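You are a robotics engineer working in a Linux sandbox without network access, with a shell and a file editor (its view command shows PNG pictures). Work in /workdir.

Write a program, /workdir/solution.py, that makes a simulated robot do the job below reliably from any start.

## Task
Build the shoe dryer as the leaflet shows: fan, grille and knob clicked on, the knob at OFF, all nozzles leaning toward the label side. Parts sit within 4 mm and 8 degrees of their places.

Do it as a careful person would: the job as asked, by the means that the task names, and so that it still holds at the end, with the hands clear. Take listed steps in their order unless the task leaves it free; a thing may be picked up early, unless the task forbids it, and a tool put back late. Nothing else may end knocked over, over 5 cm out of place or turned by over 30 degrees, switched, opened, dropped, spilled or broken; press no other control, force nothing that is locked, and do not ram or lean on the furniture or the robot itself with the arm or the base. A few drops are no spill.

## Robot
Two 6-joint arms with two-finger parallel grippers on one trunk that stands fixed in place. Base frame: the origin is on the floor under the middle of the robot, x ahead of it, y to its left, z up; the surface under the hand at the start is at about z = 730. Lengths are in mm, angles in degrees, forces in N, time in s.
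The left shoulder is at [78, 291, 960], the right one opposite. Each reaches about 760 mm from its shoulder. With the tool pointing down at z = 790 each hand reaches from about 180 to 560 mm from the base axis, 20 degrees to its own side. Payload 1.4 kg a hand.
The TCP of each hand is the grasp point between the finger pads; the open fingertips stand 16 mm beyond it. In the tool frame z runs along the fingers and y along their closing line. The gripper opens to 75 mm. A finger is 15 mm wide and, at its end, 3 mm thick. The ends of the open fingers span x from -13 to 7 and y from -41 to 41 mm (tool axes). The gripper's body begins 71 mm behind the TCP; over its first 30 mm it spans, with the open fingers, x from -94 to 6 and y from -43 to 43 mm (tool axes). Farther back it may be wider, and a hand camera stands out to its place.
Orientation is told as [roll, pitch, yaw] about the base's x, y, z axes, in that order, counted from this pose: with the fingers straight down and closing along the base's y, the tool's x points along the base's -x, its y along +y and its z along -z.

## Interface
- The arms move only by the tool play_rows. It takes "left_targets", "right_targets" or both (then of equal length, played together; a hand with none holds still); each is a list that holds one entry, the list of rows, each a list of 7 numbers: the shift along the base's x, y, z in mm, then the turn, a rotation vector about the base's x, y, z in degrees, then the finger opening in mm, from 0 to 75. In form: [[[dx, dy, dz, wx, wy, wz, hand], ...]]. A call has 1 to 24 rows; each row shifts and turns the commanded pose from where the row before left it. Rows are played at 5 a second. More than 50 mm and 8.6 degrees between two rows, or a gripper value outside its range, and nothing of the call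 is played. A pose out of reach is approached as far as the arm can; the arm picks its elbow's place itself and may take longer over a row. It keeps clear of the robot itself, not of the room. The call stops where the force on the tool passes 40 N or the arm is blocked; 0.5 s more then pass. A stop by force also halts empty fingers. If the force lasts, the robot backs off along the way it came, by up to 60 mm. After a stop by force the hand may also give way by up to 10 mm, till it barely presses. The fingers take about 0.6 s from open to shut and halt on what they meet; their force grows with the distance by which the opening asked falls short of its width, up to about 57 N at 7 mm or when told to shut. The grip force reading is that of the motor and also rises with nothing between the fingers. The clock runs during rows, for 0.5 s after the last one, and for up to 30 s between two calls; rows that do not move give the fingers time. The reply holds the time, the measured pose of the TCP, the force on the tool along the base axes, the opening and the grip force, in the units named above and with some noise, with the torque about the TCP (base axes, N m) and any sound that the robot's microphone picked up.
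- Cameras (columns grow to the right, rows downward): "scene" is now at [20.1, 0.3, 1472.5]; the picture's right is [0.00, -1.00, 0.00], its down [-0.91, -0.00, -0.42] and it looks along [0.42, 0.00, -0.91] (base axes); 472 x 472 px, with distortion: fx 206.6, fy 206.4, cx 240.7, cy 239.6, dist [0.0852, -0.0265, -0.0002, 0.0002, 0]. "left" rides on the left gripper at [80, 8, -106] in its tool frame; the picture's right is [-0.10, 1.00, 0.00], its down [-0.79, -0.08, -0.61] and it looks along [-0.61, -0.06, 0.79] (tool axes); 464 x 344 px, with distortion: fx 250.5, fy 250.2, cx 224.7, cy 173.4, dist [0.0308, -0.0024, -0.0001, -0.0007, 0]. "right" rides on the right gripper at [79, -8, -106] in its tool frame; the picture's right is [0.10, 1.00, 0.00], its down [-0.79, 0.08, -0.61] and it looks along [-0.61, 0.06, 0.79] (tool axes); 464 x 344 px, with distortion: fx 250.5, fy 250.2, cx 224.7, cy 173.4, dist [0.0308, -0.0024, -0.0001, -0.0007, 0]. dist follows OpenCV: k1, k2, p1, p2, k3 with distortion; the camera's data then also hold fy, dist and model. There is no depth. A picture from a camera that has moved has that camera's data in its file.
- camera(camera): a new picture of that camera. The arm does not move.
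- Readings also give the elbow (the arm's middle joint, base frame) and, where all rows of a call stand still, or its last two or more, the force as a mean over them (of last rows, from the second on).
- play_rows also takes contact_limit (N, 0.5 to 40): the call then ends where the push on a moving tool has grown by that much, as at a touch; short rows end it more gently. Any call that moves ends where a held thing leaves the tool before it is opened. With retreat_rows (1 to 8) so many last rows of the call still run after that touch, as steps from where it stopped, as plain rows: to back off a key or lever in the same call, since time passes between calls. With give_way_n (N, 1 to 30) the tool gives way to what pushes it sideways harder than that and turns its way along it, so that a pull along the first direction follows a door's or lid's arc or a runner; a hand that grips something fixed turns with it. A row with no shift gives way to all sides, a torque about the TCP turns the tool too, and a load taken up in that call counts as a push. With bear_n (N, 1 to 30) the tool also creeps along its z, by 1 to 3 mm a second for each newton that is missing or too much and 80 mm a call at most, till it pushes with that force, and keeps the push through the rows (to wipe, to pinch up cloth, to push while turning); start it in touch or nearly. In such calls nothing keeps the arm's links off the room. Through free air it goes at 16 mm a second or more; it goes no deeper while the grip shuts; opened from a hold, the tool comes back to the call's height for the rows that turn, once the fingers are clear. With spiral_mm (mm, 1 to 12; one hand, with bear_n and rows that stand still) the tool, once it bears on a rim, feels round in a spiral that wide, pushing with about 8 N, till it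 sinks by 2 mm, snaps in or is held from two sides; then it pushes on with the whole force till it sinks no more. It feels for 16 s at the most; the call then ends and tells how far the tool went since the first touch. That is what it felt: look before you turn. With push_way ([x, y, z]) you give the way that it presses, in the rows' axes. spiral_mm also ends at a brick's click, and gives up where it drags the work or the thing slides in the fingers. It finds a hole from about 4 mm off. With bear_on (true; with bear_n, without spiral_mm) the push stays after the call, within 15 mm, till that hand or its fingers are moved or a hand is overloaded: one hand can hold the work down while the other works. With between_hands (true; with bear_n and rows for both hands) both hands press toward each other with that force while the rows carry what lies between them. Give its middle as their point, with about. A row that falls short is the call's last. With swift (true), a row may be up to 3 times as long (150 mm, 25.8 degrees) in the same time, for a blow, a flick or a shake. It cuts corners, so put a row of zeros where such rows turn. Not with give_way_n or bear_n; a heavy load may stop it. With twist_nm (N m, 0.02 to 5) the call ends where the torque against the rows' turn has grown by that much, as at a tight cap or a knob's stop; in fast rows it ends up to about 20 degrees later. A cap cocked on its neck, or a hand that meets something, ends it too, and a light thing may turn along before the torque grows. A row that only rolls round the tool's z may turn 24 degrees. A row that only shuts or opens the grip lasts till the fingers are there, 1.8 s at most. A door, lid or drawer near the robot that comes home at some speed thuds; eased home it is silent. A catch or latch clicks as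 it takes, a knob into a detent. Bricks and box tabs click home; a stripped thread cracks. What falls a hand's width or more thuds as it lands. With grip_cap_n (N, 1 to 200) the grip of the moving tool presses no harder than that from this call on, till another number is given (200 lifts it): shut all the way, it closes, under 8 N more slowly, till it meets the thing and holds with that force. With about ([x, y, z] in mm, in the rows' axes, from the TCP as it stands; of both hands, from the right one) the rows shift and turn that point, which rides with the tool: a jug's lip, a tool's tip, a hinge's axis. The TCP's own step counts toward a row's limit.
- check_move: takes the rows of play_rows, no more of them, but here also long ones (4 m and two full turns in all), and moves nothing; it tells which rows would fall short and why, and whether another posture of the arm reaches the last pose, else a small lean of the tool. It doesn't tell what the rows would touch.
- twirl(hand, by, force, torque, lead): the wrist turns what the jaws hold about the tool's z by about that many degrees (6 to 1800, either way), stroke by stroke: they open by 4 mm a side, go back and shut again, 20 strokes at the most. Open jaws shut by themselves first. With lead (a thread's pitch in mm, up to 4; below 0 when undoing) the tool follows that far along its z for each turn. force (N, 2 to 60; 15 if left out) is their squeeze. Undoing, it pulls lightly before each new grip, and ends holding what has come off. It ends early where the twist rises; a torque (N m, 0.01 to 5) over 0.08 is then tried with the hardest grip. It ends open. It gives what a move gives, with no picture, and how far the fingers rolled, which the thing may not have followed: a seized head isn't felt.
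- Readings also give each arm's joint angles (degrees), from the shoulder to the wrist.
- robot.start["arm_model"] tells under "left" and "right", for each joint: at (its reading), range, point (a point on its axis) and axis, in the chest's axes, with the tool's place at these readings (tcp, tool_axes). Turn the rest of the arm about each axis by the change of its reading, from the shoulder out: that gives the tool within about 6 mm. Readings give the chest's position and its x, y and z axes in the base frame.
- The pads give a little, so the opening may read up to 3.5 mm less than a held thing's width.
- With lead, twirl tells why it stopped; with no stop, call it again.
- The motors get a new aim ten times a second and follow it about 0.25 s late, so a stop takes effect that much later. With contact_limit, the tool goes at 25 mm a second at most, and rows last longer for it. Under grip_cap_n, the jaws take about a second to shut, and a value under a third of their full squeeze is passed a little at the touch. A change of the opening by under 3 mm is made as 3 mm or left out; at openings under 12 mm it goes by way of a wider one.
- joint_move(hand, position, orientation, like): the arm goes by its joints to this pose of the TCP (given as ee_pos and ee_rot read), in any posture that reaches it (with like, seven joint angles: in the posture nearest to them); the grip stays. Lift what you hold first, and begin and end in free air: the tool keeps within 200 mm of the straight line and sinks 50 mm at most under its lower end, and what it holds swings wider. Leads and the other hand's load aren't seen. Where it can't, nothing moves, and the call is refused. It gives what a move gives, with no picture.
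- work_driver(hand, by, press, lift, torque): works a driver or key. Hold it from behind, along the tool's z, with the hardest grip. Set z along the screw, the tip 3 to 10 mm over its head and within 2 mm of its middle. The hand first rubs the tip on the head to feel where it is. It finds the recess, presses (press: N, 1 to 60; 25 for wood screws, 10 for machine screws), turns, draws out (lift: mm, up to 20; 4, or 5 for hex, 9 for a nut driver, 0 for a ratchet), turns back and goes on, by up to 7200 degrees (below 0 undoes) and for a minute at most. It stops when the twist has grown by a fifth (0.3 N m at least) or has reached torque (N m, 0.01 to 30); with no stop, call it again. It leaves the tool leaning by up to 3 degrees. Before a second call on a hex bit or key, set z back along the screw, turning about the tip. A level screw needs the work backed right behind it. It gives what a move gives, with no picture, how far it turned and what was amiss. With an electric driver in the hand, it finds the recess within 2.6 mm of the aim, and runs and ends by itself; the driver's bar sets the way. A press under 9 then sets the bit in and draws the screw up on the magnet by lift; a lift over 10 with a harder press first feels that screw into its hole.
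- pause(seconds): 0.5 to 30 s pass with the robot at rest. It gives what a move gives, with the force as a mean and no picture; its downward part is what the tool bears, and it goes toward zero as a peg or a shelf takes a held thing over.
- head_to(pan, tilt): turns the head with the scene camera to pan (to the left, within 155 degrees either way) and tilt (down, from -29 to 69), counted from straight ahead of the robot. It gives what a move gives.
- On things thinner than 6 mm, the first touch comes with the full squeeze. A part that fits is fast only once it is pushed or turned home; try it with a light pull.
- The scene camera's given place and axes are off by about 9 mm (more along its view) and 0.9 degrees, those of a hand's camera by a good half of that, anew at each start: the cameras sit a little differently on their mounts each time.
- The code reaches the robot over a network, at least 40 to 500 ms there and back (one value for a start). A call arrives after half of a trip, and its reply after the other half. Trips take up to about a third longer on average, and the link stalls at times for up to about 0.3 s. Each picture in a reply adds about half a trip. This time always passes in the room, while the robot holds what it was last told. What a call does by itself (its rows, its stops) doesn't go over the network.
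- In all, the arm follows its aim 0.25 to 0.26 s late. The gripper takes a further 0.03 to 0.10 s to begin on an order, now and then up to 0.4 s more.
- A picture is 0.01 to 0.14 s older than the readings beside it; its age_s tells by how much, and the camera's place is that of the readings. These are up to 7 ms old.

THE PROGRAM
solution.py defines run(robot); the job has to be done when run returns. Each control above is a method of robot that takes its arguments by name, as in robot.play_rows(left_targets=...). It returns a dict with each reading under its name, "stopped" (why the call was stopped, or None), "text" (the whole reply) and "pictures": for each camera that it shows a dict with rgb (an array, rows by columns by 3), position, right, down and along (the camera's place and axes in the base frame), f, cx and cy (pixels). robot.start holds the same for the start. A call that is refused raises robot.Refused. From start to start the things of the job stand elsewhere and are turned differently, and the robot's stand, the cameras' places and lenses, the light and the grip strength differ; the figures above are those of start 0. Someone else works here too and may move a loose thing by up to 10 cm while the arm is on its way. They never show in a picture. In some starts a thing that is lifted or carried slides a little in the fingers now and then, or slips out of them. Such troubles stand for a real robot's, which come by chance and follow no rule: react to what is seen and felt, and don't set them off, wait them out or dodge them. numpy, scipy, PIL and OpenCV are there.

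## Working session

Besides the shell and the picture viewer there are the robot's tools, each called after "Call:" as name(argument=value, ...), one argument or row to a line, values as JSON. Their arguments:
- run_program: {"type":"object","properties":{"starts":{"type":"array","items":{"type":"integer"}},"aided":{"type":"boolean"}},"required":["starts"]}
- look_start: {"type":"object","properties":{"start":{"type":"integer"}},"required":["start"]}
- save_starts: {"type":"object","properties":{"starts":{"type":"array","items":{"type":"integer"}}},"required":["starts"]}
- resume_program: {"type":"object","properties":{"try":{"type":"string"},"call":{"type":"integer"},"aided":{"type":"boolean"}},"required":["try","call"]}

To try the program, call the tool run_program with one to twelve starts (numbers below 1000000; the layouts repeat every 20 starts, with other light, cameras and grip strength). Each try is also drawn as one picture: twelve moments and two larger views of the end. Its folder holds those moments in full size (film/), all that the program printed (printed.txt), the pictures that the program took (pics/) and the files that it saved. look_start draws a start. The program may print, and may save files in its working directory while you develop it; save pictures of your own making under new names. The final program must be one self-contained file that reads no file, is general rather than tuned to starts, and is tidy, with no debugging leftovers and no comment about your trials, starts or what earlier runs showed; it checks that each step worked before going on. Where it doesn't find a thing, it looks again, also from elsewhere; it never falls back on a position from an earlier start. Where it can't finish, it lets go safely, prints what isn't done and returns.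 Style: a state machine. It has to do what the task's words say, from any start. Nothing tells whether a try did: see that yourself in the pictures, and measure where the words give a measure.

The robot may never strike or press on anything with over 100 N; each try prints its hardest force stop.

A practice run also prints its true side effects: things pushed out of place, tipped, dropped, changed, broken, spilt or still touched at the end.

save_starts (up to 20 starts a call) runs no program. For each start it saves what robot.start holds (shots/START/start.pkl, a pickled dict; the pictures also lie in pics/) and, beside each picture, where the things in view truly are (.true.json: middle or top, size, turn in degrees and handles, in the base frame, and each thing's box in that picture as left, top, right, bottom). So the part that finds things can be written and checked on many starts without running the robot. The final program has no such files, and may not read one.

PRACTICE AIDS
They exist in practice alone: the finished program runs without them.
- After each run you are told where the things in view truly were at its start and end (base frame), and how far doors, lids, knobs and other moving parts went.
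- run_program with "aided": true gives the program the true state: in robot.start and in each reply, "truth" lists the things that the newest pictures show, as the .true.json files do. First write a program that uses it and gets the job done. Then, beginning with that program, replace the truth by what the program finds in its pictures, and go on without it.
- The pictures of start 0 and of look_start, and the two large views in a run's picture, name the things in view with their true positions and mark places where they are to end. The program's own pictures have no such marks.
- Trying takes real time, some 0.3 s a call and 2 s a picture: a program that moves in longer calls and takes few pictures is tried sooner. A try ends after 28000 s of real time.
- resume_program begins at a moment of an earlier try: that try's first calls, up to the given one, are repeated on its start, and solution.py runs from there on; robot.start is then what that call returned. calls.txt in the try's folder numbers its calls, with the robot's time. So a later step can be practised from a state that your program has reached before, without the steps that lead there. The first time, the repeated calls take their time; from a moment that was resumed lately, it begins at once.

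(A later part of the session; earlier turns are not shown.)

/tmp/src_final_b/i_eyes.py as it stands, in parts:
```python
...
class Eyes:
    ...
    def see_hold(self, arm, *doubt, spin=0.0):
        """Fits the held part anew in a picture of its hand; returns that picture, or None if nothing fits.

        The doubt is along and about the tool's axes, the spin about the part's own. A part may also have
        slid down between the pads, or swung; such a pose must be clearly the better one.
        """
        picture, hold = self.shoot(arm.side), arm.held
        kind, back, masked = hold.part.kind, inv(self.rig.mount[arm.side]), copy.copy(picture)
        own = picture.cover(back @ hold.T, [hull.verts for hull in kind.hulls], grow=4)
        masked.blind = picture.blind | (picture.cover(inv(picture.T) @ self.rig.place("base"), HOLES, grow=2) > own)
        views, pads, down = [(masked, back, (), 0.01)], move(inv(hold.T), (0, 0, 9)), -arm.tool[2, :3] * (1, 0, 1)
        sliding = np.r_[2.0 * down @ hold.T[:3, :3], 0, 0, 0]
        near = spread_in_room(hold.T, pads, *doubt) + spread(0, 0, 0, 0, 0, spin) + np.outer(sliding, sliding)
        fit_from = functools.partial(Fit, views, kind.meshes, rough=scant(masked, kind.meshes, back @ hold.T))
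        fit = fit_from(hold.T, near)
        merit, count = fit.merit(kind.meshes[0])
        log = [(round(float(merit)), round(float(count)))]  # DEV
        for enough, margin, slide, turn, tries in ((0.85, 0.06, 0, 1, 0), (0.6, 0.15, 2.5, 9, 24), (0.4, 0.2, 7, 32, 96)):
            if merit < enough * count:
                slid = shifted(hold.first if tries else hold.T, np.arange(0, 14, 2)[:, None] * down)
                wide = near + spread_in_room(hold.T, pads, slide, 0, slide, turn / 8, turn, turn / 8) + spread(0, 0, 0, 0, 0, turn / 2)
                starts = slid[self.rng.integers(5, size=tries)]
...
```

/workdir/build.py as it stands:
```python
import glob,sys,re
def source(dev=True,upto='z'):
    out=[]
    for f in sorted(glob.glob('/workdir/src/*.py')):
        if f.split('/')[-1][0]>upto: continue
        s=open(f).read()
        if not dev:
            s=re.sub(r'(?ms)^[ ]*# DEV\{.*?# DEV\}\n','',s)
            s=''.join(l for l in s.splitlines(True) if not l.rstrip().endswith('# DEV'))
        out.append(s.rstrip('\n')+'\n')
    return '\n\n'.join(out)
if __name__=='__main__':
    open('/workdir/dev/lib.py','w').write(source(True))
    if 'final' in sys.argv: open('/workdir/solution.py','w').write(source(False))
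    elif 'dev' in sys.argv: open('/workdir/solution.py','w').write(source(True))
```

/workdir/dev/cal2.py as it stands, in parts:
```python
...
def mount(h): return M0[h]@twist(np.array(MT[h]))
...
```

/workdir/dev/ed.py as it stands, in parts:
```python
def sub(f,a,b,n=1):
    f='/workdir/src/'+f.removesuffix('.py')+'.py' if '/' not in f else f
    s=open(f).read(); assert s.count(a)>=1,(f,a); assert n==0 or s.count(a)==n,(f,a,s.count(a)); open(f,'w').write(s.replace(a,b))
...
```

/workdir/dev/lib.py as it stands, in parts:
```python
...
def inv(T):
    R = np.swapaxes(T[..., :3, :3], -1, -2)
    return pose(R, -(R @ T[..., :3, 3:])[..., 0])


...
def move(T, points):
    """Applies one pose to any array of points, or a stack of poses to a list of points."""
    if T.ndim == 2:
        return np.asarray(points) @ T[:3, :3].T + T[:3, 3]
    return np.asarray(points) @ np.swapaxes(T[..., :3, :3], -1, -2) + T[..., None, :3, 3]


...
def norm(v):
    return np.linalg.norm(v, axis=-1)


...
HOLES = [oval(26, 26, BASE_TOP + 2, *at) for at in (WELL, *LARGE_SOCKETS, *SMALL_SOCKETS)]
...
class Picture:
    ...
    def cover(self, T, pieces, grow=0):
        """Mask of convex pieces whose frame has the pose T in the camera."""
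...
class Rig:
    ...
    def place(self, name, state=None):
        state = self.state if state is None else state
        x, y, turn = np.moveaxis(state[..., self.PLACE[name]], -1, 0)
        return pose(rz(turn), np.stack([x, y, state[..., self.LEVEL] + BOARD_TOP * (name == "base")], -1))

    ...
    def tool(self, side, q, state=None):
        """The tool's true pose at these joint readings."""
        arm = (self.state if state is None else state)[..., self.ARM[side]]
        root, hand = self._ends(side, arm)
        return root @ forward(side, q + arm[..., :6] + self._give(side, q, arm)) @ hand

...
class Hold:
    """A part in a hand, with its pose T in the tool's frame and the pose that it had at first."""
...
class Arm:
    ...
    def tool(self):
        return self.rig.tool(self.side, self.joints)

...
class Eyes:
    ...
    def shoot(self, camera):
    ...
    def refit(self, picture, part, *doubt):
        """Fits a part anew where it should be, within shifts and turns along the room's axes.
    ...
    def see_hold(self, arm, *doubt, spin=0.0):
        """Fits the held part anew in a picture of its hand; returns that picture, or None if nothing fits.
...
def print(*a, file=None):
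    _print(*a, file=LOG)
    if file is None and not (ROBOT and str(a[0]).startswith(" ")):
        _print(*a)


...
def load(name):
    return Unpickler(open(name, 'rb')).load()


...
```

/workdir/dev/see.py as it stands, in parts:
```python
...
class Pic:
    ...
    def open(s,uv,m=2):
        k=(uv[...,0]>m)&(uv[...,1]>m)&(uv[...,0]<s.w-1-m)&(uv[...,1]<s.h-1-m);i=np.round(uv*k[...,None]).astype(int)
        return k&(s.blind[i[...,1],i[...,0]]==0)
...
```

View /tmp/v.png

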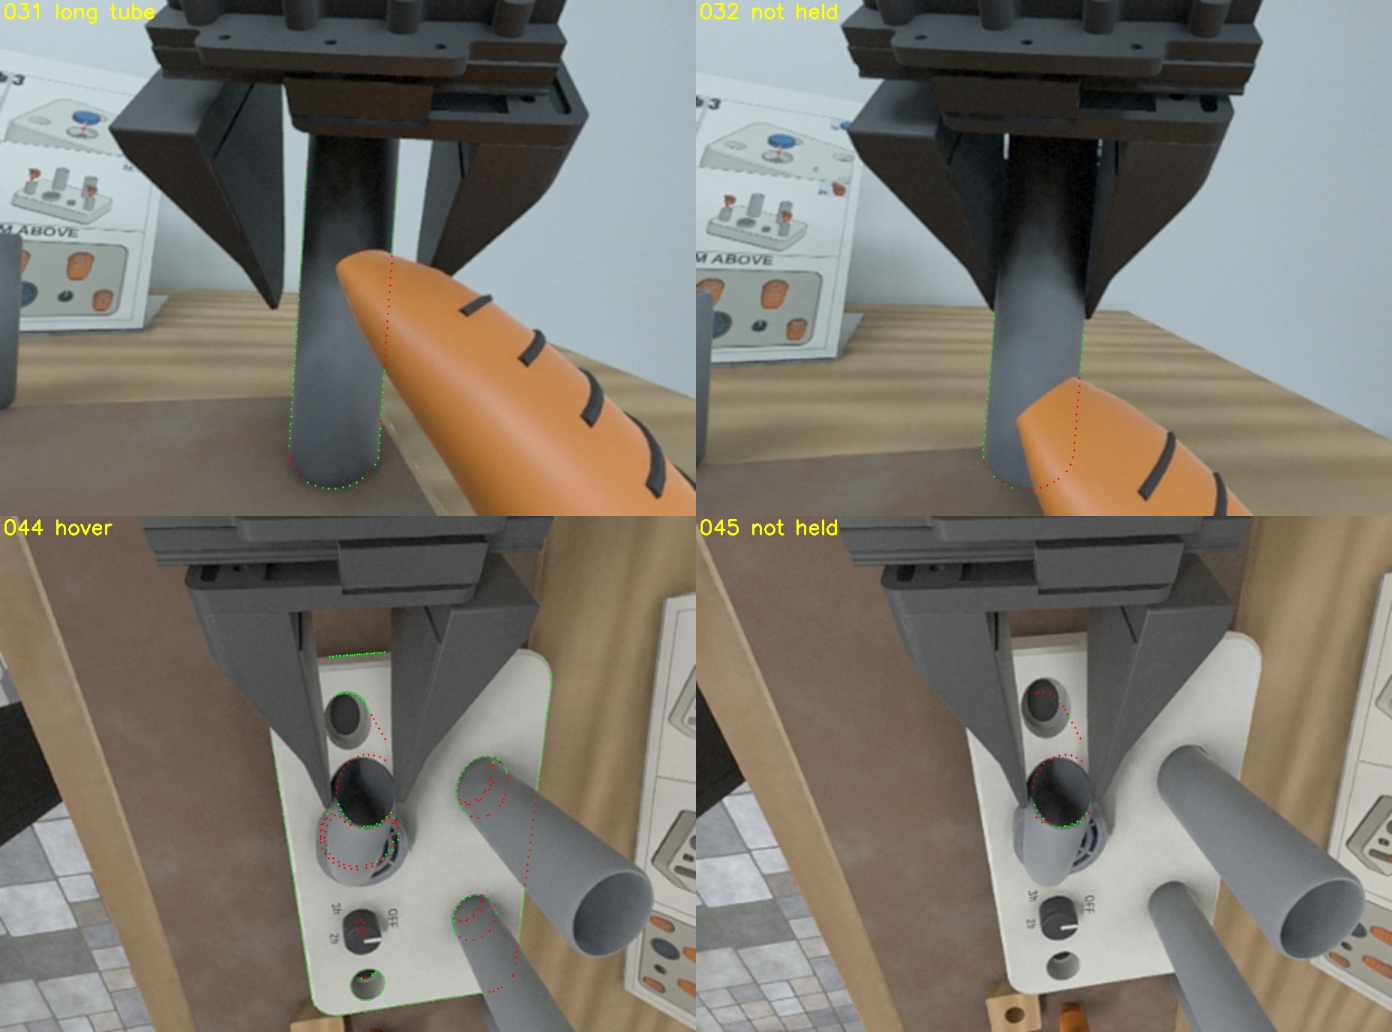

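```bash
cd /workdir; grep -n "def screens" -A10 src/i_eyes.py; sed -n '/^class Fit/,/^def /p' src/d_vision.py | head -70; grep -n "^def scant" -A8 src/*.py
```

```text
39:    def screens(self, picture, skip=()):
40-        """The meshes that can hide things in a picture, posed in its camera."""
41-        back = inv(picture.T)
42-        found = [(FIXTURES[name].meshes[0], back @ self.rig.place(name)) for name in ("base", "board") if name not in skip]
43-        return found + [(part.kind.meshes[0], back @ part.T) for part in self.world.parts
44-                        if part.T is not None and part not in skip]
45-
46-    def learn(self, picture, names=("base", "board"), more=(), least=0.45):
47-        """Updates the calibration from the fixtures in a picture; tells for each whether it fitted."""
48-        self.rig.drift(picture)
49-        results = {}
class Fit:
    """Refines the pose of meshes against the edges of one or more views.

    A view is (picture, pose of the outer frame in its camera, other meshes posed in that camera,
    slack), where slack is how far that camera's place may be off. Blur may also swell or shrink
    each silhouette a little. The doubt is a covariance of twists of the meshes' own frame about
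    the prior pose.
    """

    SWELL = 0.4

    def __init__(self, views, meshes, start, doubt, reaches=(6, 4, 3, 2, 2), prior=None, **options):
        self.T, prior = start, start if prior is None else prior
        stiffness = np.linalg.inv(doubt)
        slips = np.zeros((len(views), 4))
        for reach in reaches:
            matches = [Match(picture, meshes, shifted(frame @ self.T, slip[:3]), reach, others, **options)
                       for (picture, frame, others, _), slip in zip(views, slips)]
            for sharpen in (3, 5, 8):
                self._improve(views, matches, slips, max(0.4, reach / sharpen), prior, stiffness)
        self.matches = [(match, shifted(view[1] @ self.T, slip[:3]), slip[3]) for view, match, slip in zip(views, matches, slips)]
        self.hits = np.concatenate([match.hits(T, swell) for match, T, swell in self.matches])
        self.count, self.quality = len(self.hits), self.hits.sum() / max(len(self.hits), 1)
        self.doubt = np.linalg.inv(self.information + stiffness)

    def merit(self, mesh):
        """How many edge points of a mesh speak for the pose more than against it, and how many there are."""
        merits, shares = np.hstack([match.merits(T, swell, mesh) for match, T, swell in self.matches])
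        return merits @ shares, shares.sum()

    def _improve(self, views, matches, slips, sigma, prior, stiffness):
        self.information, gradient, couplings = np.zeros((6, 6)), np.zeros(6), []
        for (_, frame, _, slack), match, slip in zip(views, matches, slips):
            T, tight = shifted(frame @ self.T, slip[:3]), np.array([slack, slack, slack, self.SWELL]) ** -2
            miss, slopes = match.miss(T, slip[3]), match.slopes(T)
            weight = match.weight / (1 + (miss / sigma) ** 2) ** 1.5 / (2 * sigma) ** 2
            slopes = np.c_[slopes, slopes[:, :3] @ T[:3, :3].T, match.rim]
            H, g = slopes.T @ (slopes * weight[:, None]), slopes.T @ (weight * miss)
            give = np.linalg.inv(H[6:, 6:] + np.diag(tight))
            own = give @ (g[6:] + slip * tight)
            self.information += H[:6, :6] - H[:6, 6:] @ give @ H[6:, :6]
            gradient += g[:6] - H[:6, 6:] @ own
            couplings.append((own, give @ H[6:, :6]))
        step = -np.linalg.solve(self.information + stiffness, gradient + stiffness @ untwist(inv(prior) @ self.T))
        self.T = self.T @ twist(step)
        for slip, (own, coupling) in zip(slips, couplings):
            slip -= own + coupling @ step


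def spread(*sigmas):
src/d_vision.py:194:def scant(picture, meshes, T):
src/d_vision.py-195-    """Whether so few true edges of meshes show that the sketched ones must help."""
src/d_vision.py-196-    return Match(picture, meshes, T, 2).rim.sum() < 20
src/d_vision.py-197-
src/d_vision.py-198-
src/d_vision.py-199-class Fit:
src/d_vision.py-200-    """Refines the pose of meshes against the edges of one or more views.
src/d_vision.py-201-
src/d_vision.py-202-    A view is (picture, pose of the outer frame in its camera, other meshes posed in that camera,
```

```bash
cd /workdir; cat > /tmp/e1.py <<'E'
from ed import *
sub('i_eyes','''        masked.blind = picture.blind | (picture.cover(inv(picture.T) @ self.rig.place("base"), HOLES, grow=2) > own)
''','''        masked.blind = picture.blind | (picture.cover(inv(picture.T) @ self.rig.place("base"), HOLES, grow=2) > own)
        for part in self.world.parts:
            if part.T is not None and not part.seat and norm(part.centre - picture.T[:3, 3]) < norm(move(back @ hold.T, kind.centre)):
                masked.blind |= picture.cover(inv(picture.T) @ part.T, [hull.verts for hull in part.kind.hulls], grow=4)
''')
E
cd dev; PYTHONPATH=. python3 /tmp/e1.py; cd ..; python3 build.py >/dev/null; sed -n '/^class Part/,/^class /p' src/f_parts.py | head -30; sed -n '/def shoot/,/def screens/p' src/i_eyes.py; grep -a -B30 "shot 032 not held" runs/055_start73/log.txt | grep -a " MB "; grep -a -A22 "shot 032 not held" runs/055_start73/log.txt | grep -a " MB "
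```

```text
class Part:
    """One part; its pose T is None while it is held or lost. Once fitted, it has a seat and a pose in the base's frame."""

    def __init__(self, kind):
        self.kind, self.T, self.seat, self.fitted, self.last_seen = kind, None, None, None, None

    @property
    def centre(self):
        return move(self.T, self.kind.centre)

    def lose(self):
        if self.seat:
            self.seat.part = None
        self.last_seen, self.T, self.seat, self.fitted = self.centre, None, None, None


class Hold:
    def shoot(self, camera):
        picture = Picture(camera, self.robot.camera(camera=camera)["pictures"][camera])
        picture.postures = {side: arm.joints for side, arm in self.arms.items() if side != camera}
        if camera in SIDE:
            picture.opening = self.arms[camera].width
            picture.joints = inverse(camera, picture.told @ inv(self.rig.told_mount[camera]))
        self.prepare(picture)
        return picture

    def prepare(self, picture):
        """Gives a picture its best known pose, its mask and its tones."""
        picture.T = self.rig.camera(picture)
        blind = picture.cover_box(TRUNK.verts + 3 * np.sign(TRUNK.verts - TRUNK.verts.mean(0)), self.rig.level)
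        for side, q in picture.postures.items():
            hand = move(self.rig.tool(side, q), [(-30, y, z) for y in (-35, 35) for z in (-15, -70)] + [(-44, 0, -150), (70, 0, -112)])
            blind |= picture.cover_beads(*self.rig.links(side, q)) | picture.cover_beads(hand, np.full(len(hand), 60))
        if picture.camera in SIDE:
            blind |= picture.cover(inv(self.rig.mount[picture.camera]), gripper_pieces(picture.opening), grow=3)
        picture.blind = blind
        if picture.camera in self.white:
            picture.shade(self.white[picture.camera])

    def balance(self, picture):
        """Takes a camera's white from the top of the base."""
        top = box(np.arange(-110, 111, 10), np.arange(-60, 61, 10), [BASE_TOP])
        self.white[picture.camera] = picture.white_at(move(self.rig.place("base"), top))
        picture.shade(self.white[picture.camera])

    def screens(self, picture, skip=()):
451 CHOOSE 677.1 MB 276 363
457 PICK 686.5 MB 276 363
496 RECOVER 737.2 MB 276 363
496 FIND 737.2 MB 276 363
```

```bash
cd /workdir; grep -n "camera" runs/055_start73/calls.txt | awk '{print $1,$2}' | awk -F'[: ]' '$2>450 && $2<490' | tr '\n' ';'; cat > dev/t98.py <<'E'
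import lib,glob,json
from lib import *
from builtins import print
d='/workdir/runs/055_start73/'
cams=[int(l.split()[0]) for l in open(d+'calls.txt') if l.split()[-1]=='camera']
files=sorted(glob.glob(d+'pics/*.png'),key=lambda f:int(f.split('/')[-1].split('_')[0]))
files=[f for f in files if int(f.split('/')[-1].split('_')[0])>0]
cand=[(c,f) for c,f in zip(cams,files) if 457<c<496];print(len(cams),len(files),cand)
job=lib.load(d+'state451.pkl');arm=job.arms['right']
def data(f):
    j=json.load(open(f[:-3]+'json'));j['rgb']=cv2.imread(f)[...,::-1];return j
class R:
    def camera(s,camera): return {'pictures':{camera:data(s.f)}}
job.eyes.robot=r=R();arm.reply['right_grip_width']=32.5
r.f=cand[1][1];p=job.eyes.shoot('right');tool=p.T@inv(job.rig.mount['right'])
part=min([q for q in job.world.parts if q.kind.name=='long tube' and not q.seat],key=lambda q:norm(q.centre-tool[:3,3]))
job.eyes.refit(p,part,2,2,2,2,2,2)
arm.held=Hold('right',part,inv(tool)@part.T,32.5,10);arm.held.first=arm.held.T;part.T=None;r.f=cand[2][1]
lib.LOG=sys.stdout if False else lib.LOG
lib.print=lambda *a,file=None:print(*a)
print(job.eyes.see_hold(arm,1.2,.4,1.2,2.5,3,2.5) is not None)
old=job.eyes.prepare
def prep(p): old(p);p.blind[:]=1
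job.eyes.prepare=prep
print(job.eyes.see_hold(arm,1.2,.4,1.2,2.5,3,2.5) is not None)
E
cd dev; python3 t98.py 2>&1 | tail -12 | cut -c1-400
```

```text
451:451 677.3;457:457 686.7;461:461 694.2;468:468 701.3;476:476 710.4;345 345 [(461, '/workdir/runs/055_start73/pics/505_right.png'), (468, '/workdir/runs/055_start73/pics/512_right.png'), (476, '/workdir/runs/055_start73/pics/520_right.png')]
    hold [(37, 44)] [ 0.1 -0.3  0.8 -0.5  0.8  0.5] -0.03
True
    hold [(0, 0)] [0. 0. 0. 0. 0. 0.] 0.0
True
```

```bash
cd /workdir; rm -f dev/lib_b.py; python3 build.py dev
```

```text
(no output)
```

Call:
run_program(
  starts=[79,81,83,84,85,86,87,93],
)

```text
start 79: the program ran to its end; ended at 1601 s after 1191 calls; force stops 0; side effects: none; picture: runs/056_start79/film.png
truly, at the start (base frame, mm): white dryer base middle [535.0, -130.0, 775.0], turned -90.0 degrees; blue air filter middle [316.0, -94.0, 746.0], turned -164.0 degrees; short air tube middle [609.0, 126.0, 777.0], turned 29.0 degrees; small orange nozzle middle [484.0, 157.0, 771.0], turned 166.0 degrees; short air tube middle [675.0, -357.0, 767.0], turned 48.0 degrees; small orange nozzle middle [494.0, -331.0, 771.0], turned 65.0 degrees; long air tube middle [733.0, 222.0, 751.0], turned -162.0 degrees; large orange nozzle middle [497.0, 393.0, 752.0], turned -34.0 degrees; long air tube middle [333.0, -420.0, 805.0], turned 123.0 degrees; large orange nozzle middle [539.0, -419.0, 780.0], turned 99.0 degrees; black fan rotor middle [396.0, 43.0, 754.0], turned 42.0 degrees; grey fan grille middle [314.0, -181.0, 748.0], turned 174.0 degrees; black timer knob middle [341.0, -264.0, 748.0], turned -145.0 degrees; brown work board middle [480.0, -130.0, 744.0], turned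 -90.0 degrees
truly, at the end (base frame, mm): white dryer base middle [535.0, -130.0, 775.0], turned -90.0 degrees; blue air filter middle [498.0, -99.0, 807.0], turned 74.0 degrees; short air tube middle [494.0, -21.0, 821.0], turned -90.0 degrees; small orange nozzle middle [484.0, -21.0, 876.0], turned -90.0 degrees; short air tube middle [496.0, -237.0, 821.0], turned 96.0 degrees; small orange nozzle middle [485.0, -237.0, 876.0], turned -89.0 degrees; long air tube middle [581.0, -75.0, 849.0], turned 91.0 degrees; large orange nozzle middle [564.0, -75.0, 940.0], turned -90.0 degrees; long air tube middle [579.0, -185.0, 849.0], turned 89.0 degrees; large orange nozzle middle [563.0, -186.0, 940.0], turned -90.0 degrees; grey fan grille middle [497.0, -98.0, 810.0], turned -112.0 degrees; black timer knob middle [493.0, -174.0, 809.0], turned -90.0 degrees
PICK: the hand met something
PUT_DOWN: the large nozzle is not where it was

start 81: the program ran to its end; ended at 1593 s after 1063 calls; force stops 0; side effects: none; picture: runs/056_start81/film.png
truly, at the start (base frame, mm): white dryer base middle [437.0, 34.0, 775.0], turned -91.0 degrees; blue air filter middle [220.0, 190.0, 746.0], turned -83.0 degrees; short air tube middle [456.0, 327.0, 777.0], turned 87.0 degrees; small orange nozzle middle [367.0, 299.0, 775.0], turned -20.0 degrees; short air tube middle [446.0, -212.0, 777.0], turned -90.0 degrees; small orange nozzle middle [380.0, -172.0, 771.0], turned -66.0 degrees; long air tube middle [532.0, 382.0, 805.0], turned 24.0 degrees; large orange nozzle middle [422.0, 443.0, 780.0], turned 105.0 degrees; long air tube middle [510.0, -333.0, 805.0], turned -111.0 degrees; large orange nozzle middle [412.0, -295.0,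 780.0], turned -168.0 degrees; black fan rotor middle [250.0, 393.0, 754.0], turned -83.0 degrees; grey fan grille middle [224.0, -14.0, 749.0], turned -123.0 degrees; black timer knob middle [316.0, -140.0, 748.0], turned 76.0 degrees; brown work board middle [382.0, 35.0, 744.0], turned -91.0 degrees
truly, at the end (base frame, mm): white dryer base middle [437.0, 34.0, 775.0], turned -91.0 degrees; blue air filter middle [400.0, 67.0, 807.0], turned 7.0 degrees; short air tube middle [400.0, 143.0, 821.0], turned 89.0 degrees; small orange nozzle middle [391.0, 142.0, 876.0], turned -91.0 degrees; short air tube middle [394.0, -73.0, 821.0], turned -87.0 degrees; small orange nozzle middle [385.0, -73.0, 876.0], turned -91.0 degrees; long air tube middle [484.0, 87.0, 849.0], turned 89.0 degrees; large orange nozzle middle [468.0, 88.0, 940.0], turned -91.0 degrees; long air tube middle [481.0, -21.0, 849.0], turned -91.0 degrees; large orange nozzle middle [464.0, -21.0, 940.0], turned -91.0 degrees; grey fan grille middle [400.0, 67.0, 810.0], turned -23.0 degrees; black timer knob middle [394.0, -9.0, 809.0], turned -91.0 degrees
PICK: the small nozzle is not where it was

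start 83: the program ran to its end; ended at 1821 s after 1189 calls; force stops 0; side effects: none; picture: runs/056_start83/film.png
truly, at the start (base frame, mm): white dryer base middle [544.0, -44.0, 775.0], turned -96.0 degrees; blue air filter middle [324.0, 174.0, 747.0], turned -16.0 degrees; short air tube middle [624.0, 261.0, 777.0], turned 171.0 degrees; small orange nozzle middle [493.0, 238.0, 771.0], turned -94.0 degrees; short air tube middle [543.0, -283.0, 777.0], turned -34.0 degrees; small orange nozzle middle [417.0, -262.0, 775.0], turned -91.0 degrees; long air tube middle [624.0, 194.0, 805.0], turned -156.0 degrees; large orange nozzle middle [493.0, 324.0, 780.0], turned -86.0 degrees; long air tube middle [382.0, -417.0, 805.0], turned -124.0 degrees; large orange nozzle middle [469.0, -389.0, 756.0], turned -18.0 degrees; black fan rotor middle [343.0, 306.0, 754.0], turned 55.0 degrees; grey fan grille middle [355.0, -56.0, 749.0], turned -2.0 degrees; black timer knob middle [345.0, -186.0, 748.0], turned -83.0 degrees; brown work board middle [466.0, -33.0, 744.0], turned -91.0 degrees
truly, at the end (base frame, mm): white dryer base middle [544.0, -44.0, 775.0], turned -96.0 degrees; blue air filter middle [511.0, -9.0, 807.0], turned -24.0 degrees; short air tube middle [515.0, 68.0, 821.0], turned 84.0 degrees; small orange nozzle middle [504.0, 69.0, 876.0], turned -96.0 degrees; short air tube middle [494.0, -148.0, 821.0], turned 84.0 degrees; small orange nozzle middle [485.0, -146.0, 876.0], turned -96.0 degrees; long air tube middle [595.0, 5.0, 849.0], turned -96.0 degrees; large orange nozzle middle [579.0, 8.0, 940.0], turned -96.0 degrees; long air tube middle [584.0, -103.0, 849.0], turned -94.0 degrees; large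 orange nozzle middle [568.0, -102.0, 940.0], turned -96.0 degrees; grey fan grille middle [510.0, -9.0, 810.0], turned 9.0 degrees; black timer knob middle [498.0, -84.0, 809.0], turned -97.0 degrees
PUT_DOWN: the large nozzle is not where it was

start 84: the program ran to its end; ended at 1381 s after 1021 calls; force stops 0; side effects: none; picture: runs/056_start84/film.png
truly, at the start (base frame, mm): white dryer base middle [492.0, -34.0, 775.0], turned -89.0 degrees; blue air filter middle [337.0, -1.0, 747.0], turned -89.0 degrees; short air tube middle [556.0, 345.0, 777.0], turned -137.0 degrees; small orange nozzle middle [355.0, 119.0, 771.0], turned -169.0 degrees; short air tube middle [574.0, -243.0, 777.0], turned 126.0 degrees; small orange nozzle middle [454.0, -254.0, 771.0], turned -165.0 degrees; long air tube middle [555.0, 222.0, 805.0], turned 140.0 degrees; large orange nozzle middle [453.0, 267.0, 780.0], turned 18.0 degrees; long air tube middle [296.0, -339.0, 805.0], turned 90.0 degrees; large orange nozzle middle [425.0, -418.0, 780.0], turned 151.0 degrees; black fan rotor middle [280.0, 64.0, 754.0], turned -75.0 degrees; grey fan grille middle [271.0, -90.0, 748.0], turned 40.0 degrees; black timer knob middle [306.0, -221.0, 748.0], turned -72.0 degrees; brown work board middle [437.0, -34.0, 744.0], turned -89.0 degrees
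truly, at the end (base frame, mm): white dryer base middle [492.0, -34.0, 775.0], turned -89.0 degrees; blue air filter middle [455.0, -2.0, 807.0], turned -146.0 degrees; short air tube middle [451.0, 74.0, 821.0], turned 92.0 degrees; small orange nozzle middle [441.0, 74.0, 876.0], turned -89.0 degrees; short air tube middle [454.0, -142.0, 821.0], turned 88.0 degrees; small orange nozzle middle [443.0, -143.0, 876.0], turned -89.0 degrees; long air tube middle [537.0, 23.0, 849.0], turned 90.0 degrees; large orange nozzle middle [520.0, 24.0, 940.0], turned -92.0 degrees; long air tube middle [538.0, -88.0, 849.0], turned 90.0 degrees; large orange nozzle middle [521.0, -89.0, 940.0], turned -89.0 degrees; grey fan grille middle [454.0, -2.0, 810.0], turned 174.0 degrees; black timer knob middle [451.0, -78.0, 809.0], turned -89.0 degrees

start 85: the program ran to its end; ended at 1430 s after 1063 calls; force stops 0; side effects: none; picture: runs/056_start85/film.png
truly, at the start (base frame, mm): white dryer base middle [542.0, -41.0, 775.0], turned -88.0 degrees; blue air filter middle [329.0, 222.0, 747.0], turned 20.0 degrees; short air tube middle [604.0, 289.0, 777.0], turned -33.0 degrees; small orange nozzle middle [496.0, 244.0, 771.0], turned 103.0 degrees; short air tube middle [578.0, -232.0, 777.0], turned -107.0 degrees; small orange nozzle middle [498.0, -306.0, 753.0], turned 0.0 degrees; long air tube middle [658.0, 207.0, 795.0], turned -74.0 degrees; large orange nozzle middle [435.0, 372.0, 780.0], turned -105.0 degrees; long air tube middle [367.0, -391.0, 805.0], turned 66.0 degrees; large orange nozzle middle [505.0, -403.0, 780.0], turned -144.0 degrees; black fan rotor middle [502.0, 180.0, 754.0], turned 134.0 degrees; grey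 fan grille middle [389.0, -98.0, 749.0], turned -88.0 degrees; black timer knob middle [429.0, -187.0, 748.0], turned -117.0 degrees; brown work board middle [487.0, -43.0, 744.0], turned -88.0 degrees
truly, at the end (base frame, mm): white dryer base middle [542.0, -41.0, 775.0], turned -88.0 degrees; blue air filter middle [504.0, -11.0, 807.0], turned -8.0 degrees; short air tube middle [499.0, 66.0, 821.0], turned -88.0 degrees; small orange nozzle middle [488.0, 66.0, 876.0], turned -88.0 degrees; short air tube middle [505.0, -151.0, 821.0], turned -87.0 degrees; small orange nozzle middle [494.0, -151.0, 876.0], turned -88.0 degrees; long air tube middle [586.0, 16.0, 849.0], turned -89.0 degrees; large orange nozzle middle [569.0, 15.0, 940.0], turned -88.0 degrees; long air tube middle [588.0, -95.0, 849.0], turned 91.0 degrees; large orange nozzle middle [571.0, -95.0, 940.0], turned -88.0 degrees; grey fan grille middle [503.0, -11.0, 810.0], turned -71.0 degrees; black timer knob middle [502.0, -87.0, 809.0], turned -89.0 degrees

start 86: the program ran to its end; ended at 1774 s after 1238 calls; force stops 0; side effects: none; picture: runs/056_start86/film.png
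truly, at the start (base frame, mm): white dryer base middle [500.0, 74.0, 775.0], turned -92.0 degrees; blue air filter middle [475.0, 296.0, 747.0], turned 138.0 degrees; short air tube middle [551.0, 454.0, 777.0], turned 0.0 degrees; small orange nozzle middle [380.0, 344.0, 771.0], turned 3.0 degrees; short air tube middle [612.0, -292.0, 767.0], turned -31.0 degrees; small orange nozzle middle [477.0, -125.0, 771.0], turned 111.0 degrees; long air tube middle [520.0, 388.0, 805.0], turned 1.0 degrees; large orange nozzle middle [383.0, 472.0, 780.0], turned -25.0 degrees; long air tube middle [533.0, -336.0, 805.0], turned 20.0 degrees; large orange nozzle middle [371.0, -303.0, 780.0], turned 129.0 degrees; black fan rotor middle [457.0, 463.0, 754.0], turned -126.0 degrees; grey fan grille middle [343.0, 27.0, 749.0], turned -92.0 degrees; black timer knob middle [264.0, -34.0, 743.0], turned -108.0 degrees; brown work board middle [445.0, 75.0, 744.0], turned -92.0 degrees
truly, at the end (base frame, mm): white dryer base middle [500.0, 74.0, 775.0], turned -92.0 degrees; blue air filter middle [463.0, 106.0, 807.0], turned 114.0 degrees; short air tube middle [464.0, 182.0, 821.0], turned -93.0 degrees; small orange nozzle middle [454.0, 182.0, 876.0], turned -92.0 degrees; short air tube middle [456.0, -32.0, 821.0], turned 87.0 degrees; small orange nozzle middle [445.0, -32.0, 876.0], turned -92.0 degrees; long air tube middle [547.0, 127.0, 849.0], turned -93.0 degrees; large orange nozzle middle [530.0, 127.0, 940.0], turned -92.0 degrees; long air tube middle [543.0, 18.0, 849.0], turned 88.0 degrees; large orange nozzle middle [525.0, 19.0, 940.0], turned -93.0 degrees; grey fan grille middle [463.0, 107.0, 810.0], turned -30.0 degrees; black timer knob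 middle [457.0, 31.0, 809.0], turned -88.0 degrees
PICK: the knob lies the other way round
PICK: the knob is not where it was
PICK: the knob is not where it was

start 87: the program ran to its end; ended at 1478 s after 1064 calls; force stops 0; side effects: none; picture: runs/056_start87/film.png
truly, at the start (base frame, mm): white dryer base middle [536.0, -71.0, 775.0], turned -90.0 degrees; blue air filter middle [351.0, -40.0, 747.0], turned 93.0 degrees; short air tube middle [640.0, 218.0, 777.0], turned -103.0 degrees; small orange nozzle middle [416.0, 137.0, 771.0], turned 86.0 degrees; short air tube middle [633.0, -330.0, 777.0], turned 117.0 degrees; small orange nozzle middle [437.0, -302.0, 775.0], turned -90.0 degrees; long air tube middle [585.0, 174.0, 805.0], turned 116.0 degrees; large orange nozzle middle [406.0, 224.0, 755.0], turned -104.0 degrees; long air tube middle [523.0, -345.0, 805.0], turned -23.0 degrees; large orange nozzle middle [494.0, -496.0, 780.0], turned -32.0 degrees; black fan rotor middle [413.0, 332.0, 754.0], turned 136.0 degrees; grey fan grille middle [323.0, -122.0, 749.0], turned 140.0 degrees; black timer knob middle [377.0, -286.0, 748.0], turned 157.0 degrees; brown work board middle [481.0, -71.0, 744.0], turned -90.0 degrees
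truly, at the end (base frame, mm): white dryer base middle [536.0, -71.0, 775.0], turned -90.0 degrees; blue air filter middle [499.0, -39.0, 807.0], turned -17.0 degrees; short air tube middle [497.0, 37.0, 821.0], turned -90.0 degrees; small orange nozzle middle [488.0, 37.0, 876.0], turned -90.0 degrees; short air tube middle [496.0, -180.0, 821.0], turned 91.0 degrees; small orange nozzle middle [486.0, -181.0, 876.0], turned -90.0 degrees; long air tube middle [581.0, -16.0, 849.0], turned 87.0 degrees; large orange nozzle middle [564.0, -16.0, 940.0], turned -91.0 degrees; long air tube middle [581.0, -126.0, 849.0], turned -91.0 degrees; large orange nozzle middle [564.0, -127.0, 940.0], turned -89.0 degrees; grey fan grille middle [498.0, -40.0, 810.0], turned 136.0 degrees; black timer knob middle [494.0, -116.0, 809.0], turned -90.0 degrees

start 93: the program ran to its end; ended at 2028 s after 1170 calls; force stops 0; side effects: none; picture: runs/056_start93/film.png
truly, at the start (base frame, mm): white dryer base middle [535.0, 20.0, 775.0], turned -90.0 degrees; blue air filter middle [322.0, 147.0, 747.0], turned -35.0 degrees; short air tube middle [698.0, 307.0, 746.0], turned 163.0 degrees; small orange nozzle middle [435.0, 250.0, 775.0], turned -90.0 degrees; short air tube middle [633.0, -219.0, 777.0], turned 106.0 degrees; small orange nozzle middle [512.0, -233.0, 771.0], turned 146.0 degrees; long air tube middle [542.0, 399.0, 805.0], turned 77.0 degrees; large orange nozzle middle [484.0, 456.0, 749.0], turned 168.0 degrees; long air tube middle [582.0, -369.0, 805.0], turned -17.0 degrees; large orange nozzle middle [494.0, -383.0, 780.0], turned 139.0 degrees; black fan rotor middle [524.0, 264.0, 754.0], turned 116.0 degrees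; grey fan grille middle [322.0, -14.0, 749.0], turned 17.0 degrees; black timer knob middle [380.0, -160.0, 748.0], turned -28.0 degrees; brown work board middle [480.0, 20.0, 744.0], turned -90.0 degrees
truly, at the end (base frame, mm): white dryer base middle [535.0, 20.0, 775.0], turned -90.0 degrees; blue air filter middle [497.0, 52.0, 807.0], turned -27.0 degrees; short air tube middle [496.0, 128.0, 821.0], turned -90.0 degrees; small orange nozzle middle [485.0, 127.0, 876.0], turned -90.0 degrees; short air tube middle [494.0, -89.0, 821.0], turned 91.0 degrees; small orange nozzle middle [484.0, -89.0, 876.0], turned -89.0 degrees; long air tube middle [580.0, 76.0, 849.0], turned 90.0 degrees; large orange nozzle middle [562.0, 74.0, 940.0], turned -88.0 degrees; long air tube middle [580.0, -36.0, 849.0], turned -88.0 degrees; large orange nozzle middle [563.0, -36.0, 940.0], turned -89.0 degrees; grey fan grille middle [497.0, 52.0, 810.0], turned 46.0 degrees; black timer knob middle [493.0, -24.0, 809.0], turned -90.0 degrees
PUT_DOWN: the large nozzle is not where it was
```

```bash
cd /workdir; rm -rf /tmp/src_c; cp -r src /tmp/src_c; grep -ah "way out" runs/056*/log.txt | sort | uniq -c; grep -a "seated short\|try (" runs/056_start79/log.txt | sed -n '1,30p' | grep -a -B2 "short"; for s in 79 83 93; do echo == $s; grep -a -B24 -A8 "PUT_DOWN: the large" runs/056_start$s/log.txt | grep -av "creep" | cut -c1-170; done
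```

```text
      1     way out 1 (12, 6)
      8     way out 1 (16, 9)
   try (0, 0) True [-1.7 -1.  -0.1]
   try (0, 0) True [ 0.6  1.1 -0.1]
   seated short tube [-0.1  0.1 -0. ] [ 0.2  0.1 -0.2]
   seated short tube [-0.1  0.1 -0. ] [ 0.2  0.1 -0.2]
   try (0, 0) True [-0.3 -0.2  0.1]
   seated short tube [-0.2 -0.3  0.2] [ 0.1 -0.3  0.8]
   seated short tube [-0.2 -0.3  0.2] [ 0.1 -0.3  0.8]
== 79
894 CARRY 1200.4 MB 276 359
   carry [(22.5, [('left', [582.0, -76.0, 900.0], 168), ('left', [543.0, 185.0, 828.0], 67)]), (22.5, [('left', [582.0, -76.0, 900.0], 168), ('left', [543.0, 185.0, 828.0
894 PUT_DOWN 1200.4 MB 276 359
    hold [(108, 113)] [-0.4 -0.   0.6 -0.1  0.8 -0. ] -0.04
      order 6.0 [0 0 0] [-0.1  0.4  6.5] [-0.9 -0.9 -0.1] 
      order 3.0 [0 0 0] [-0.1  0.5  5.5] [-2.  -0.4 -0.1] 
      order 0.0 [0 0 0] [ 0.  -0.2  2.7] [-2.9 -0.9  1. ] 
      order -3.0 [0 0 0] [ 0.   0.1 -2.1] [-2.3 -0.1  0. ] 
      order -6.0 [0 0 0] [ 0.4  0.4 -4.5] [-3.1 -1.6  2.3] 
      order -9.0 [0 0 0] [ 0.7  0.4 -4.6] [-1.9 -1.4  1.3] 
      order -12.0 [0 0 0] [ 1.   0.5 -4.8] [-1.4 -0.5  2.1] 
      order -4.8 [ 0.   0.  -1.5] [ 1.   0.9 -4.5] [ 5.2  2.5 -0.4] 
    refit large nozzle False 120 0.22 [ 0.  -1.5  1.1  1.3  0.5  0.4] -0.08
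    shot 067 large nozzle
PUT_DOWN: the large nozzle is not where it was
917 RECOVER 1233.1 MB 276 359
917 FIND 1233.1 MB 276 359
  targets [[544, 162, 755], [540, 160, 752], [545, 240, 752]]
    in seat large nozzle 0.0 [ 0.9  0.4  0.6  3.5 -0.3  2.8]
    large nozzle [0.89] [544. 198. 755.]
934 CHOOSE 1263.4 MB 310 359
   large nozzle [(10.6, [('left', [543.0, 241.0, 751.0], 12), ('left', [362.0, -50.0, 740.0], 50), ('right', [362.0, -50.0, 740.0], 40), ('right', [582.0, -76.0, 900.0], 
935 PICK 1263.4 MB 310 359
== 83
      order 6.0 [0 0 0] [-0.3  0.2  5.6] [ 0.1  0.2 -0.4] 
      order 3.0 [0 0 0] [ 0.1 -0.1  1.8] [-2.4 -0.4 -0.2] 
      order 0.0 [0 0 0] [0.2 0.2 1.6] [-1.4 -0.5  2.5] 
      order 1.6 [ 0.  0. -3.] [0.3 0.8 1.1] [-5.1 -0.7  5.2] 
      loosened 39.8 5.5 [0.2 0.3 1.3]
      order -0.7 [-0. -0. -3.] [0.3 0.3 1.2] [-2.   0.4  4.6] 
      order -0.8 [-0.  -0.  -4.5] [0.3 0.1 1. ] [-1.6  0.9  6.2] 
      order -1.0 [-0. -0. -6.] [0.3 0.3 0.2] [-1.3  0.5  7. ] 
      order -1.8 [-0.  -0.  -7.5] [-0.2 -0.6 -1.9] [-0.4  1.   5.4] 
      order -3.9 [-0.  -0.  -7.5] [ 0.5  0.3 -5.1] [ 2.4 -0.3  5.4] 
      order -7.1 [-0.  -0.  -7.5] [  1.    0.6 -10. ] [-5.  -1.1  8.2] 
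      order -10.0 [ 0.  0. -1.] [  2.2  -0.6 -10.3] [ 0.3 -0.7  1.5] 
    refit large nozzle False 149 0.05 [-0.6 -0.2  0.9  1.4  0.1  0.5] -0.01
    shot 089 large nozzle
PUT_DOWN: the large nozzle is not where it was
1025 RECOVER 1572.6 MB 277 364
1025 FIND 1572.6 MB 277 364
  targets [[517, -408, 780], [475, -460, 742], [530, -430, 752]]
    in seat large nozzle 0.0 [1.7 0.6 0.8 2.1 0.7 1.2]
    large nozzle [0.9] [ 498. -439.  751.]
1042 CHOOSE 1605.2 MB 294 364
   large nozzle [(13.0, [('right', [521.0, -403.0, 753.0], 51), ('right', [522.0, -395.0, 740.0], 20), ('right', [522.0, -395.0, 740.0], 50), ('right', [581.0, -104.0, 90
1043 PICK 1605.2 MB 294 364
== 93
      order 3.0 [0 0 0] [-0.4  0.4  2. ] [-1.7  0.4  0.5] 
      order 0.0 [0 0 0] [ 0.5  0.1 -0.4] [ 0.1 -0.2 -0.5] 
      order -3.0 [0 0 0] [ 0.8  0.3 -2.9] [-0.4 -0.5  1.7] 
      order -6.0 [0 0 0] [ 1.   0.2 -3.1] [1.5 0.1 2.2] 
      order -9.0 [0 0 0] [ 1.1 -0.1 -3.4] [ 1.4 -0.7  4.1] 
      order -3.4 [ 0.  0. -3.] [ 0.4 -0.2 -3.9] [ 0.1 -0.4  4.3] 
      loosened 43.4 5.9 [ 0.3 -0.1 -3.9]
      order -5.9 [-0. -0. -3.] [ 0.6 -0.  -4.4] [-1.6  0.5  3.1] 
      order -6.4 [-0.  -0.  -4.5] [ 0.7  0.8 -4.8] [-1.6 -0.3  5.4] 
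      order -6.8 [-0. -0. -6.] [ 0.1  0.3 -5.3] [-2.   0.4  7.7] 
      order -7.3 [-0.  -0.  -7.5] [-0.1  1.  -7.2] [-0.2 -0.5  7.5] 
      order -9.2 [-0.  -0.  -7.5] [ -0.2   0.9 -10.9] [-0.8 -0.5  6.6] 
      order -10.9 [ 0.  0. -1.] [ 0.6  0.8 -9.5] [ 0.9 -0.8  3. ] 
    refit large nozzle False 97 0.26 [ -5.2 -19.1  -1.6  -7.4   4.3   3.8] -0.09
    shot 082 large nozzle
PUT_DOWN: the large nozzle is not where it was
1011 RECOVER 1753.6 MB 255 356
1011 FIND 1753.6 MB 255 356
  targets [[546, -271, 780], [520, -335, 752], [530, -270, 752]]
    in seat large nozzle 0.0 [ 1.  -1.3  0.4  1.7 -1.6 -2.4]
    large nozzle [0.91] [ 538. -302.  754.]
1028 CHOOSE 1789.5 MB 283 356
   large nozzle [(9.6, [('right', [549.0, -260.0, 751.0], 52), ('right', [549.0, -258.0, 740.0], 10), ('right', [549.0, -258.0, 740.0], 40), ('right', [586.0, -32.0, 900.
1029 PICK 1789.5 MB 283 356
```

```bash
cd /workdir; grep -a "CHOOSE\|INSERT\| width \|hold \[\|seated\|  try\|refit short\|carry" runs/056_start79/log.txt | awk '/short tube/{f=1} f' | cut -c1-175 | sed -n 1,36p; grep -n "def tube" -A32 src/f_parts.py; grep -n "SHORT_TUBE\|LONG_TUBE" src/f_parts.py
```

```text
    refit short tube True 106 0.81 [ 0.2  0.9  0.7 -0.1  0.3  1.1] -0.18
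    refit short tube True 128 0.79 [ 0.4  0.1  0.   0.  -0.1 -0.2] -0.11
    width 25.4 26.9 [ 1.2 -0.2  2.9  0.   0.1  0.2]
    hold [(43, 65), (50, 65)] [ 1.6  0.1  2.2 -0.1 -1.6 -0.2] -0.22
   carry [(0.3, [('left', [496.0, -22.0, 784.0], 28), ('left', [496.0, -22.0, 784.0], 28)])]
572 INSERT 801.1 MB 276 359
    hold [(30, 65), (30, 65), (30, 64)] [ 0.  -0.   0.   0.1 -0.  -0.1] -0.24
   try (0, 0) True [ 0.6  1.1 -0.1]
    refit short tube True 79 0.56 [-0.1 -0.1 -0.6 -0.2 -0.2  0.1] -0.15
   seated short tube [-0.1  0.1 -0. ] [ 0.2  0.1 -0.2]
   seated short tube [-0.1  0.1 -0. ] [ 0.2  0.1 -0.2]
608 CHOOSE 845.8 MB 276 359
    refit short tube True 112 0.89 [-0.8  1.3  0.2  0.3  0.3  1.9] -0.16
    refit short tube True 125 0.81 [-0.7 -2.5  0.2 -0.3  0.1  0.1] -0.2
    width 32.4 33.9 [ 0.   1.   2.4 -0.   0.5  0.5]
    hold [(79, 93)] [-0.  -0.  -0.5  0.2  0.3 -0.7] -0.16
   carry [(0.6, [('right', [496.0, -238.0, 784.0], 41), ('right', [496.0, -238.0, 784.0], 41)])]
632 INSERT 880.2 MB 276 359
    hold [(63, 93), (63, 94)] [ 0.1  0.  -0.  -0.1 -0.2 -0. ] -0.12
   try (0, 0) True [-0.3 -0.2  0.1]
    refit short tube True 83 0.78 [ 0.2  0.   0.5 -0.1 -0.3  0.3] -0.07
   seated short tube [-0.2 -0.3  0.2] [ 0.1 -0.3  0.8]
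   seated short tube [-0.2 -0.3  0.2] [ 0.1 -0.3  0.8]
681 CHOOSE 937.7 MB 276 359
    width 32.9 33.6 [-1.3  0.7  0.4 -0.  -0.4  0. ]
    hold [(40, 72), (41, 73), (41, 72)] [-1.   0.1 -0.5  0.9 -0.3  0.3] -0.28
   carry [(0.3, [('left', [497.0, -23.0, 845.0], 30), ('left', [497.0, -23.0, 845.0], 30)])]
704 INSERT 965.7 MB 276 359
    hold [(46, 74), (45, 74)] [-0.2 -0.2 -0.3 -0.6 -0.4 -0.5] 0.16
   try (0, 0) True [-1.4  0.3  0.4]
   seated small nozzle [-0.4 -0.5 -0.9] [-0.4  0.5  0.1]
   seated small nozzle [-0.4 -0.5 -0.9] [-0.4  0.5  0.1]
744 CHOOSE 1014.8 MB 276 359
    width 32.9 33.6 [ 0.9 -0.3  1.5  0.2  0.  -0.1]
    hold [(43, 56), (45, 58)] [ 0.3 -0.1 -0.1  0.2  0.1  1.8] 0.03
   carry [(9.2, [('right', [497.0, -238.0, 845.0], 10), ('right', [541.0, -346.0, 740.0], 10), ('right', [541.0, -346.0, 740.0], 10), ('right', [497.0, -238.0, 845.0], 10)])]
163:def tube_kind(name, a, b, height):
164-    profile = [(2.35, 0), (1.8, 0), (0, 2.3), (0, height - 2.3), (1.8, height), (2.35, height), (2.35, 0)]
165-    mesh = Mesh("dark", loft([oval(a - inset, b - inset, z) for inset, z in profile]))
166-    waists = [(0, z, a, b, 0) for z in np.arange(height - 16, 38, -17)]
167-    grips = [grip for _, z, *_ in waists for turn, width, cost in ((0, 2 * b, 0), (90, 2 * a, 0.2))
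168-             for grip in grip_family((0, 0, z), (-1, 0, 8), width, [turn], range(-90, 91, 10), cost)]
169-    return Kind(name, mesh, [[oval(a, b, 0), oval(a, b, height)]], with_flips(pose(rz([0, 180])), height), waists, grips)
170-
171-
172-def nozzle_kind(name, spigot, sections):
173-    """Sections, from the shoulder to the mouth, are ovals given as y, z, the two half axes and the tilt."""
174-    rows = CubicSpline(np.arange(len(sections)), sections)(np.linspace(0, len(sections) - 1, 16))
175-    rings = [oval(spigot[0] - inset, spigot[1] - inset, z, count=28) for inset, z in ((1.85, 0), (0, 3.4), (0, SPIGOT))]
176-    rings += [oval(a, b, 0, count=28) @ rx(tilt).T + [0, y, z] for y, z, a, b, tilt in rows]
177-    grips = [grip for (y, z, a, _, _), cost in zip(rows[[2, 5, 7, 8]], (0, 0.2, 1.2, 3))
178-             for grip in grip_family((0, y, z), (-1, 0, 8), 2 * a, (90, 270), range(-120, 121, 10), cost)]
179-    y, z, a, b, _ = rows[2]
180-    grips += grip_family((0, y, z), (-1, 0, 8), 2 * a, (90, 270), (130, 140, 150, *range(160, 201, 4)), 2.5, weight=0)
181-    grips += grip_family((0, y, z - 1), (0, 0, 9), 2 * b, (0, 180), range(-110, 111, 10), 1.0)
182-    stacks = [rings[0:3], rings[3:9], rings[8:13], rings[12:]]
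183-    waists = np.c_[rows[:, :4], heading(np.gradient(rows[:, :2], axis=0)) - 90][2:11:2]
184-    ribs = np.vstack([ring[5:10] for ring in rings[8:15]])
185-    mesh = Mesh("orange", solid(rings), true_at=lambda points: (norm(points[:, None] - ribs) > 4.2).all(1))
186-    return Kind(name, mesh, stacks, np.eye(4)[None], waists, grips, topples=[(0, 0.82, -0.57), (0.62, 0.45, 0.65), (-0.62, 0.45, 0.65)])
187-
188-
189-SPIGOT = 14.0
190-LEANS = range(-60, 71, 10)
191-FAN_CORE, FAN_BLADES = (turned([(0, 0), (18.8, 0), (18.8, 2), (18, 2.1), (radius, 15), (5.9, 15), (5.9, 28.9), (0, 28.9)])
192-                        for radius in (11, 18))
193-FAN = Kind("fan", Mesh("dark", FAN_BLADES, true_at=lambda points: abs(points[:, 2] - 9.5) > 7.45, core=Mesh("dark", FAN_CORE)),
194-           [drum(18.8, 0, 15.5), drum(5.9, 15.5, 28.9)], SPINS, [(0, 24, 5.9, 5.9, 0), (0, 8, 18.8, 18.8, 0)],
195-           grip_family((0, 0, 25), (0.5, 0, 10.5), 11.8, [0], range(-60, 71, 5)))
207:SHORT_TUBE = tube_kind("short tube", 17.0, 13.45, 75)
208:LONG_TUBE = tube_kind("long tube", 21.9, 16.9, 130)
215:KINDS = (LONG_TUBE, SHORT_TUBE, GRILLE, FAN, KNOB, LARGE_NOZZLE, SMALL_NOZZLE, FILTER)
248:                   for kind, places in ((SHORT_TUBE, SMALL_SOCKETS), (LONG_TUBE, LARGE_SOCKETS)))
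```

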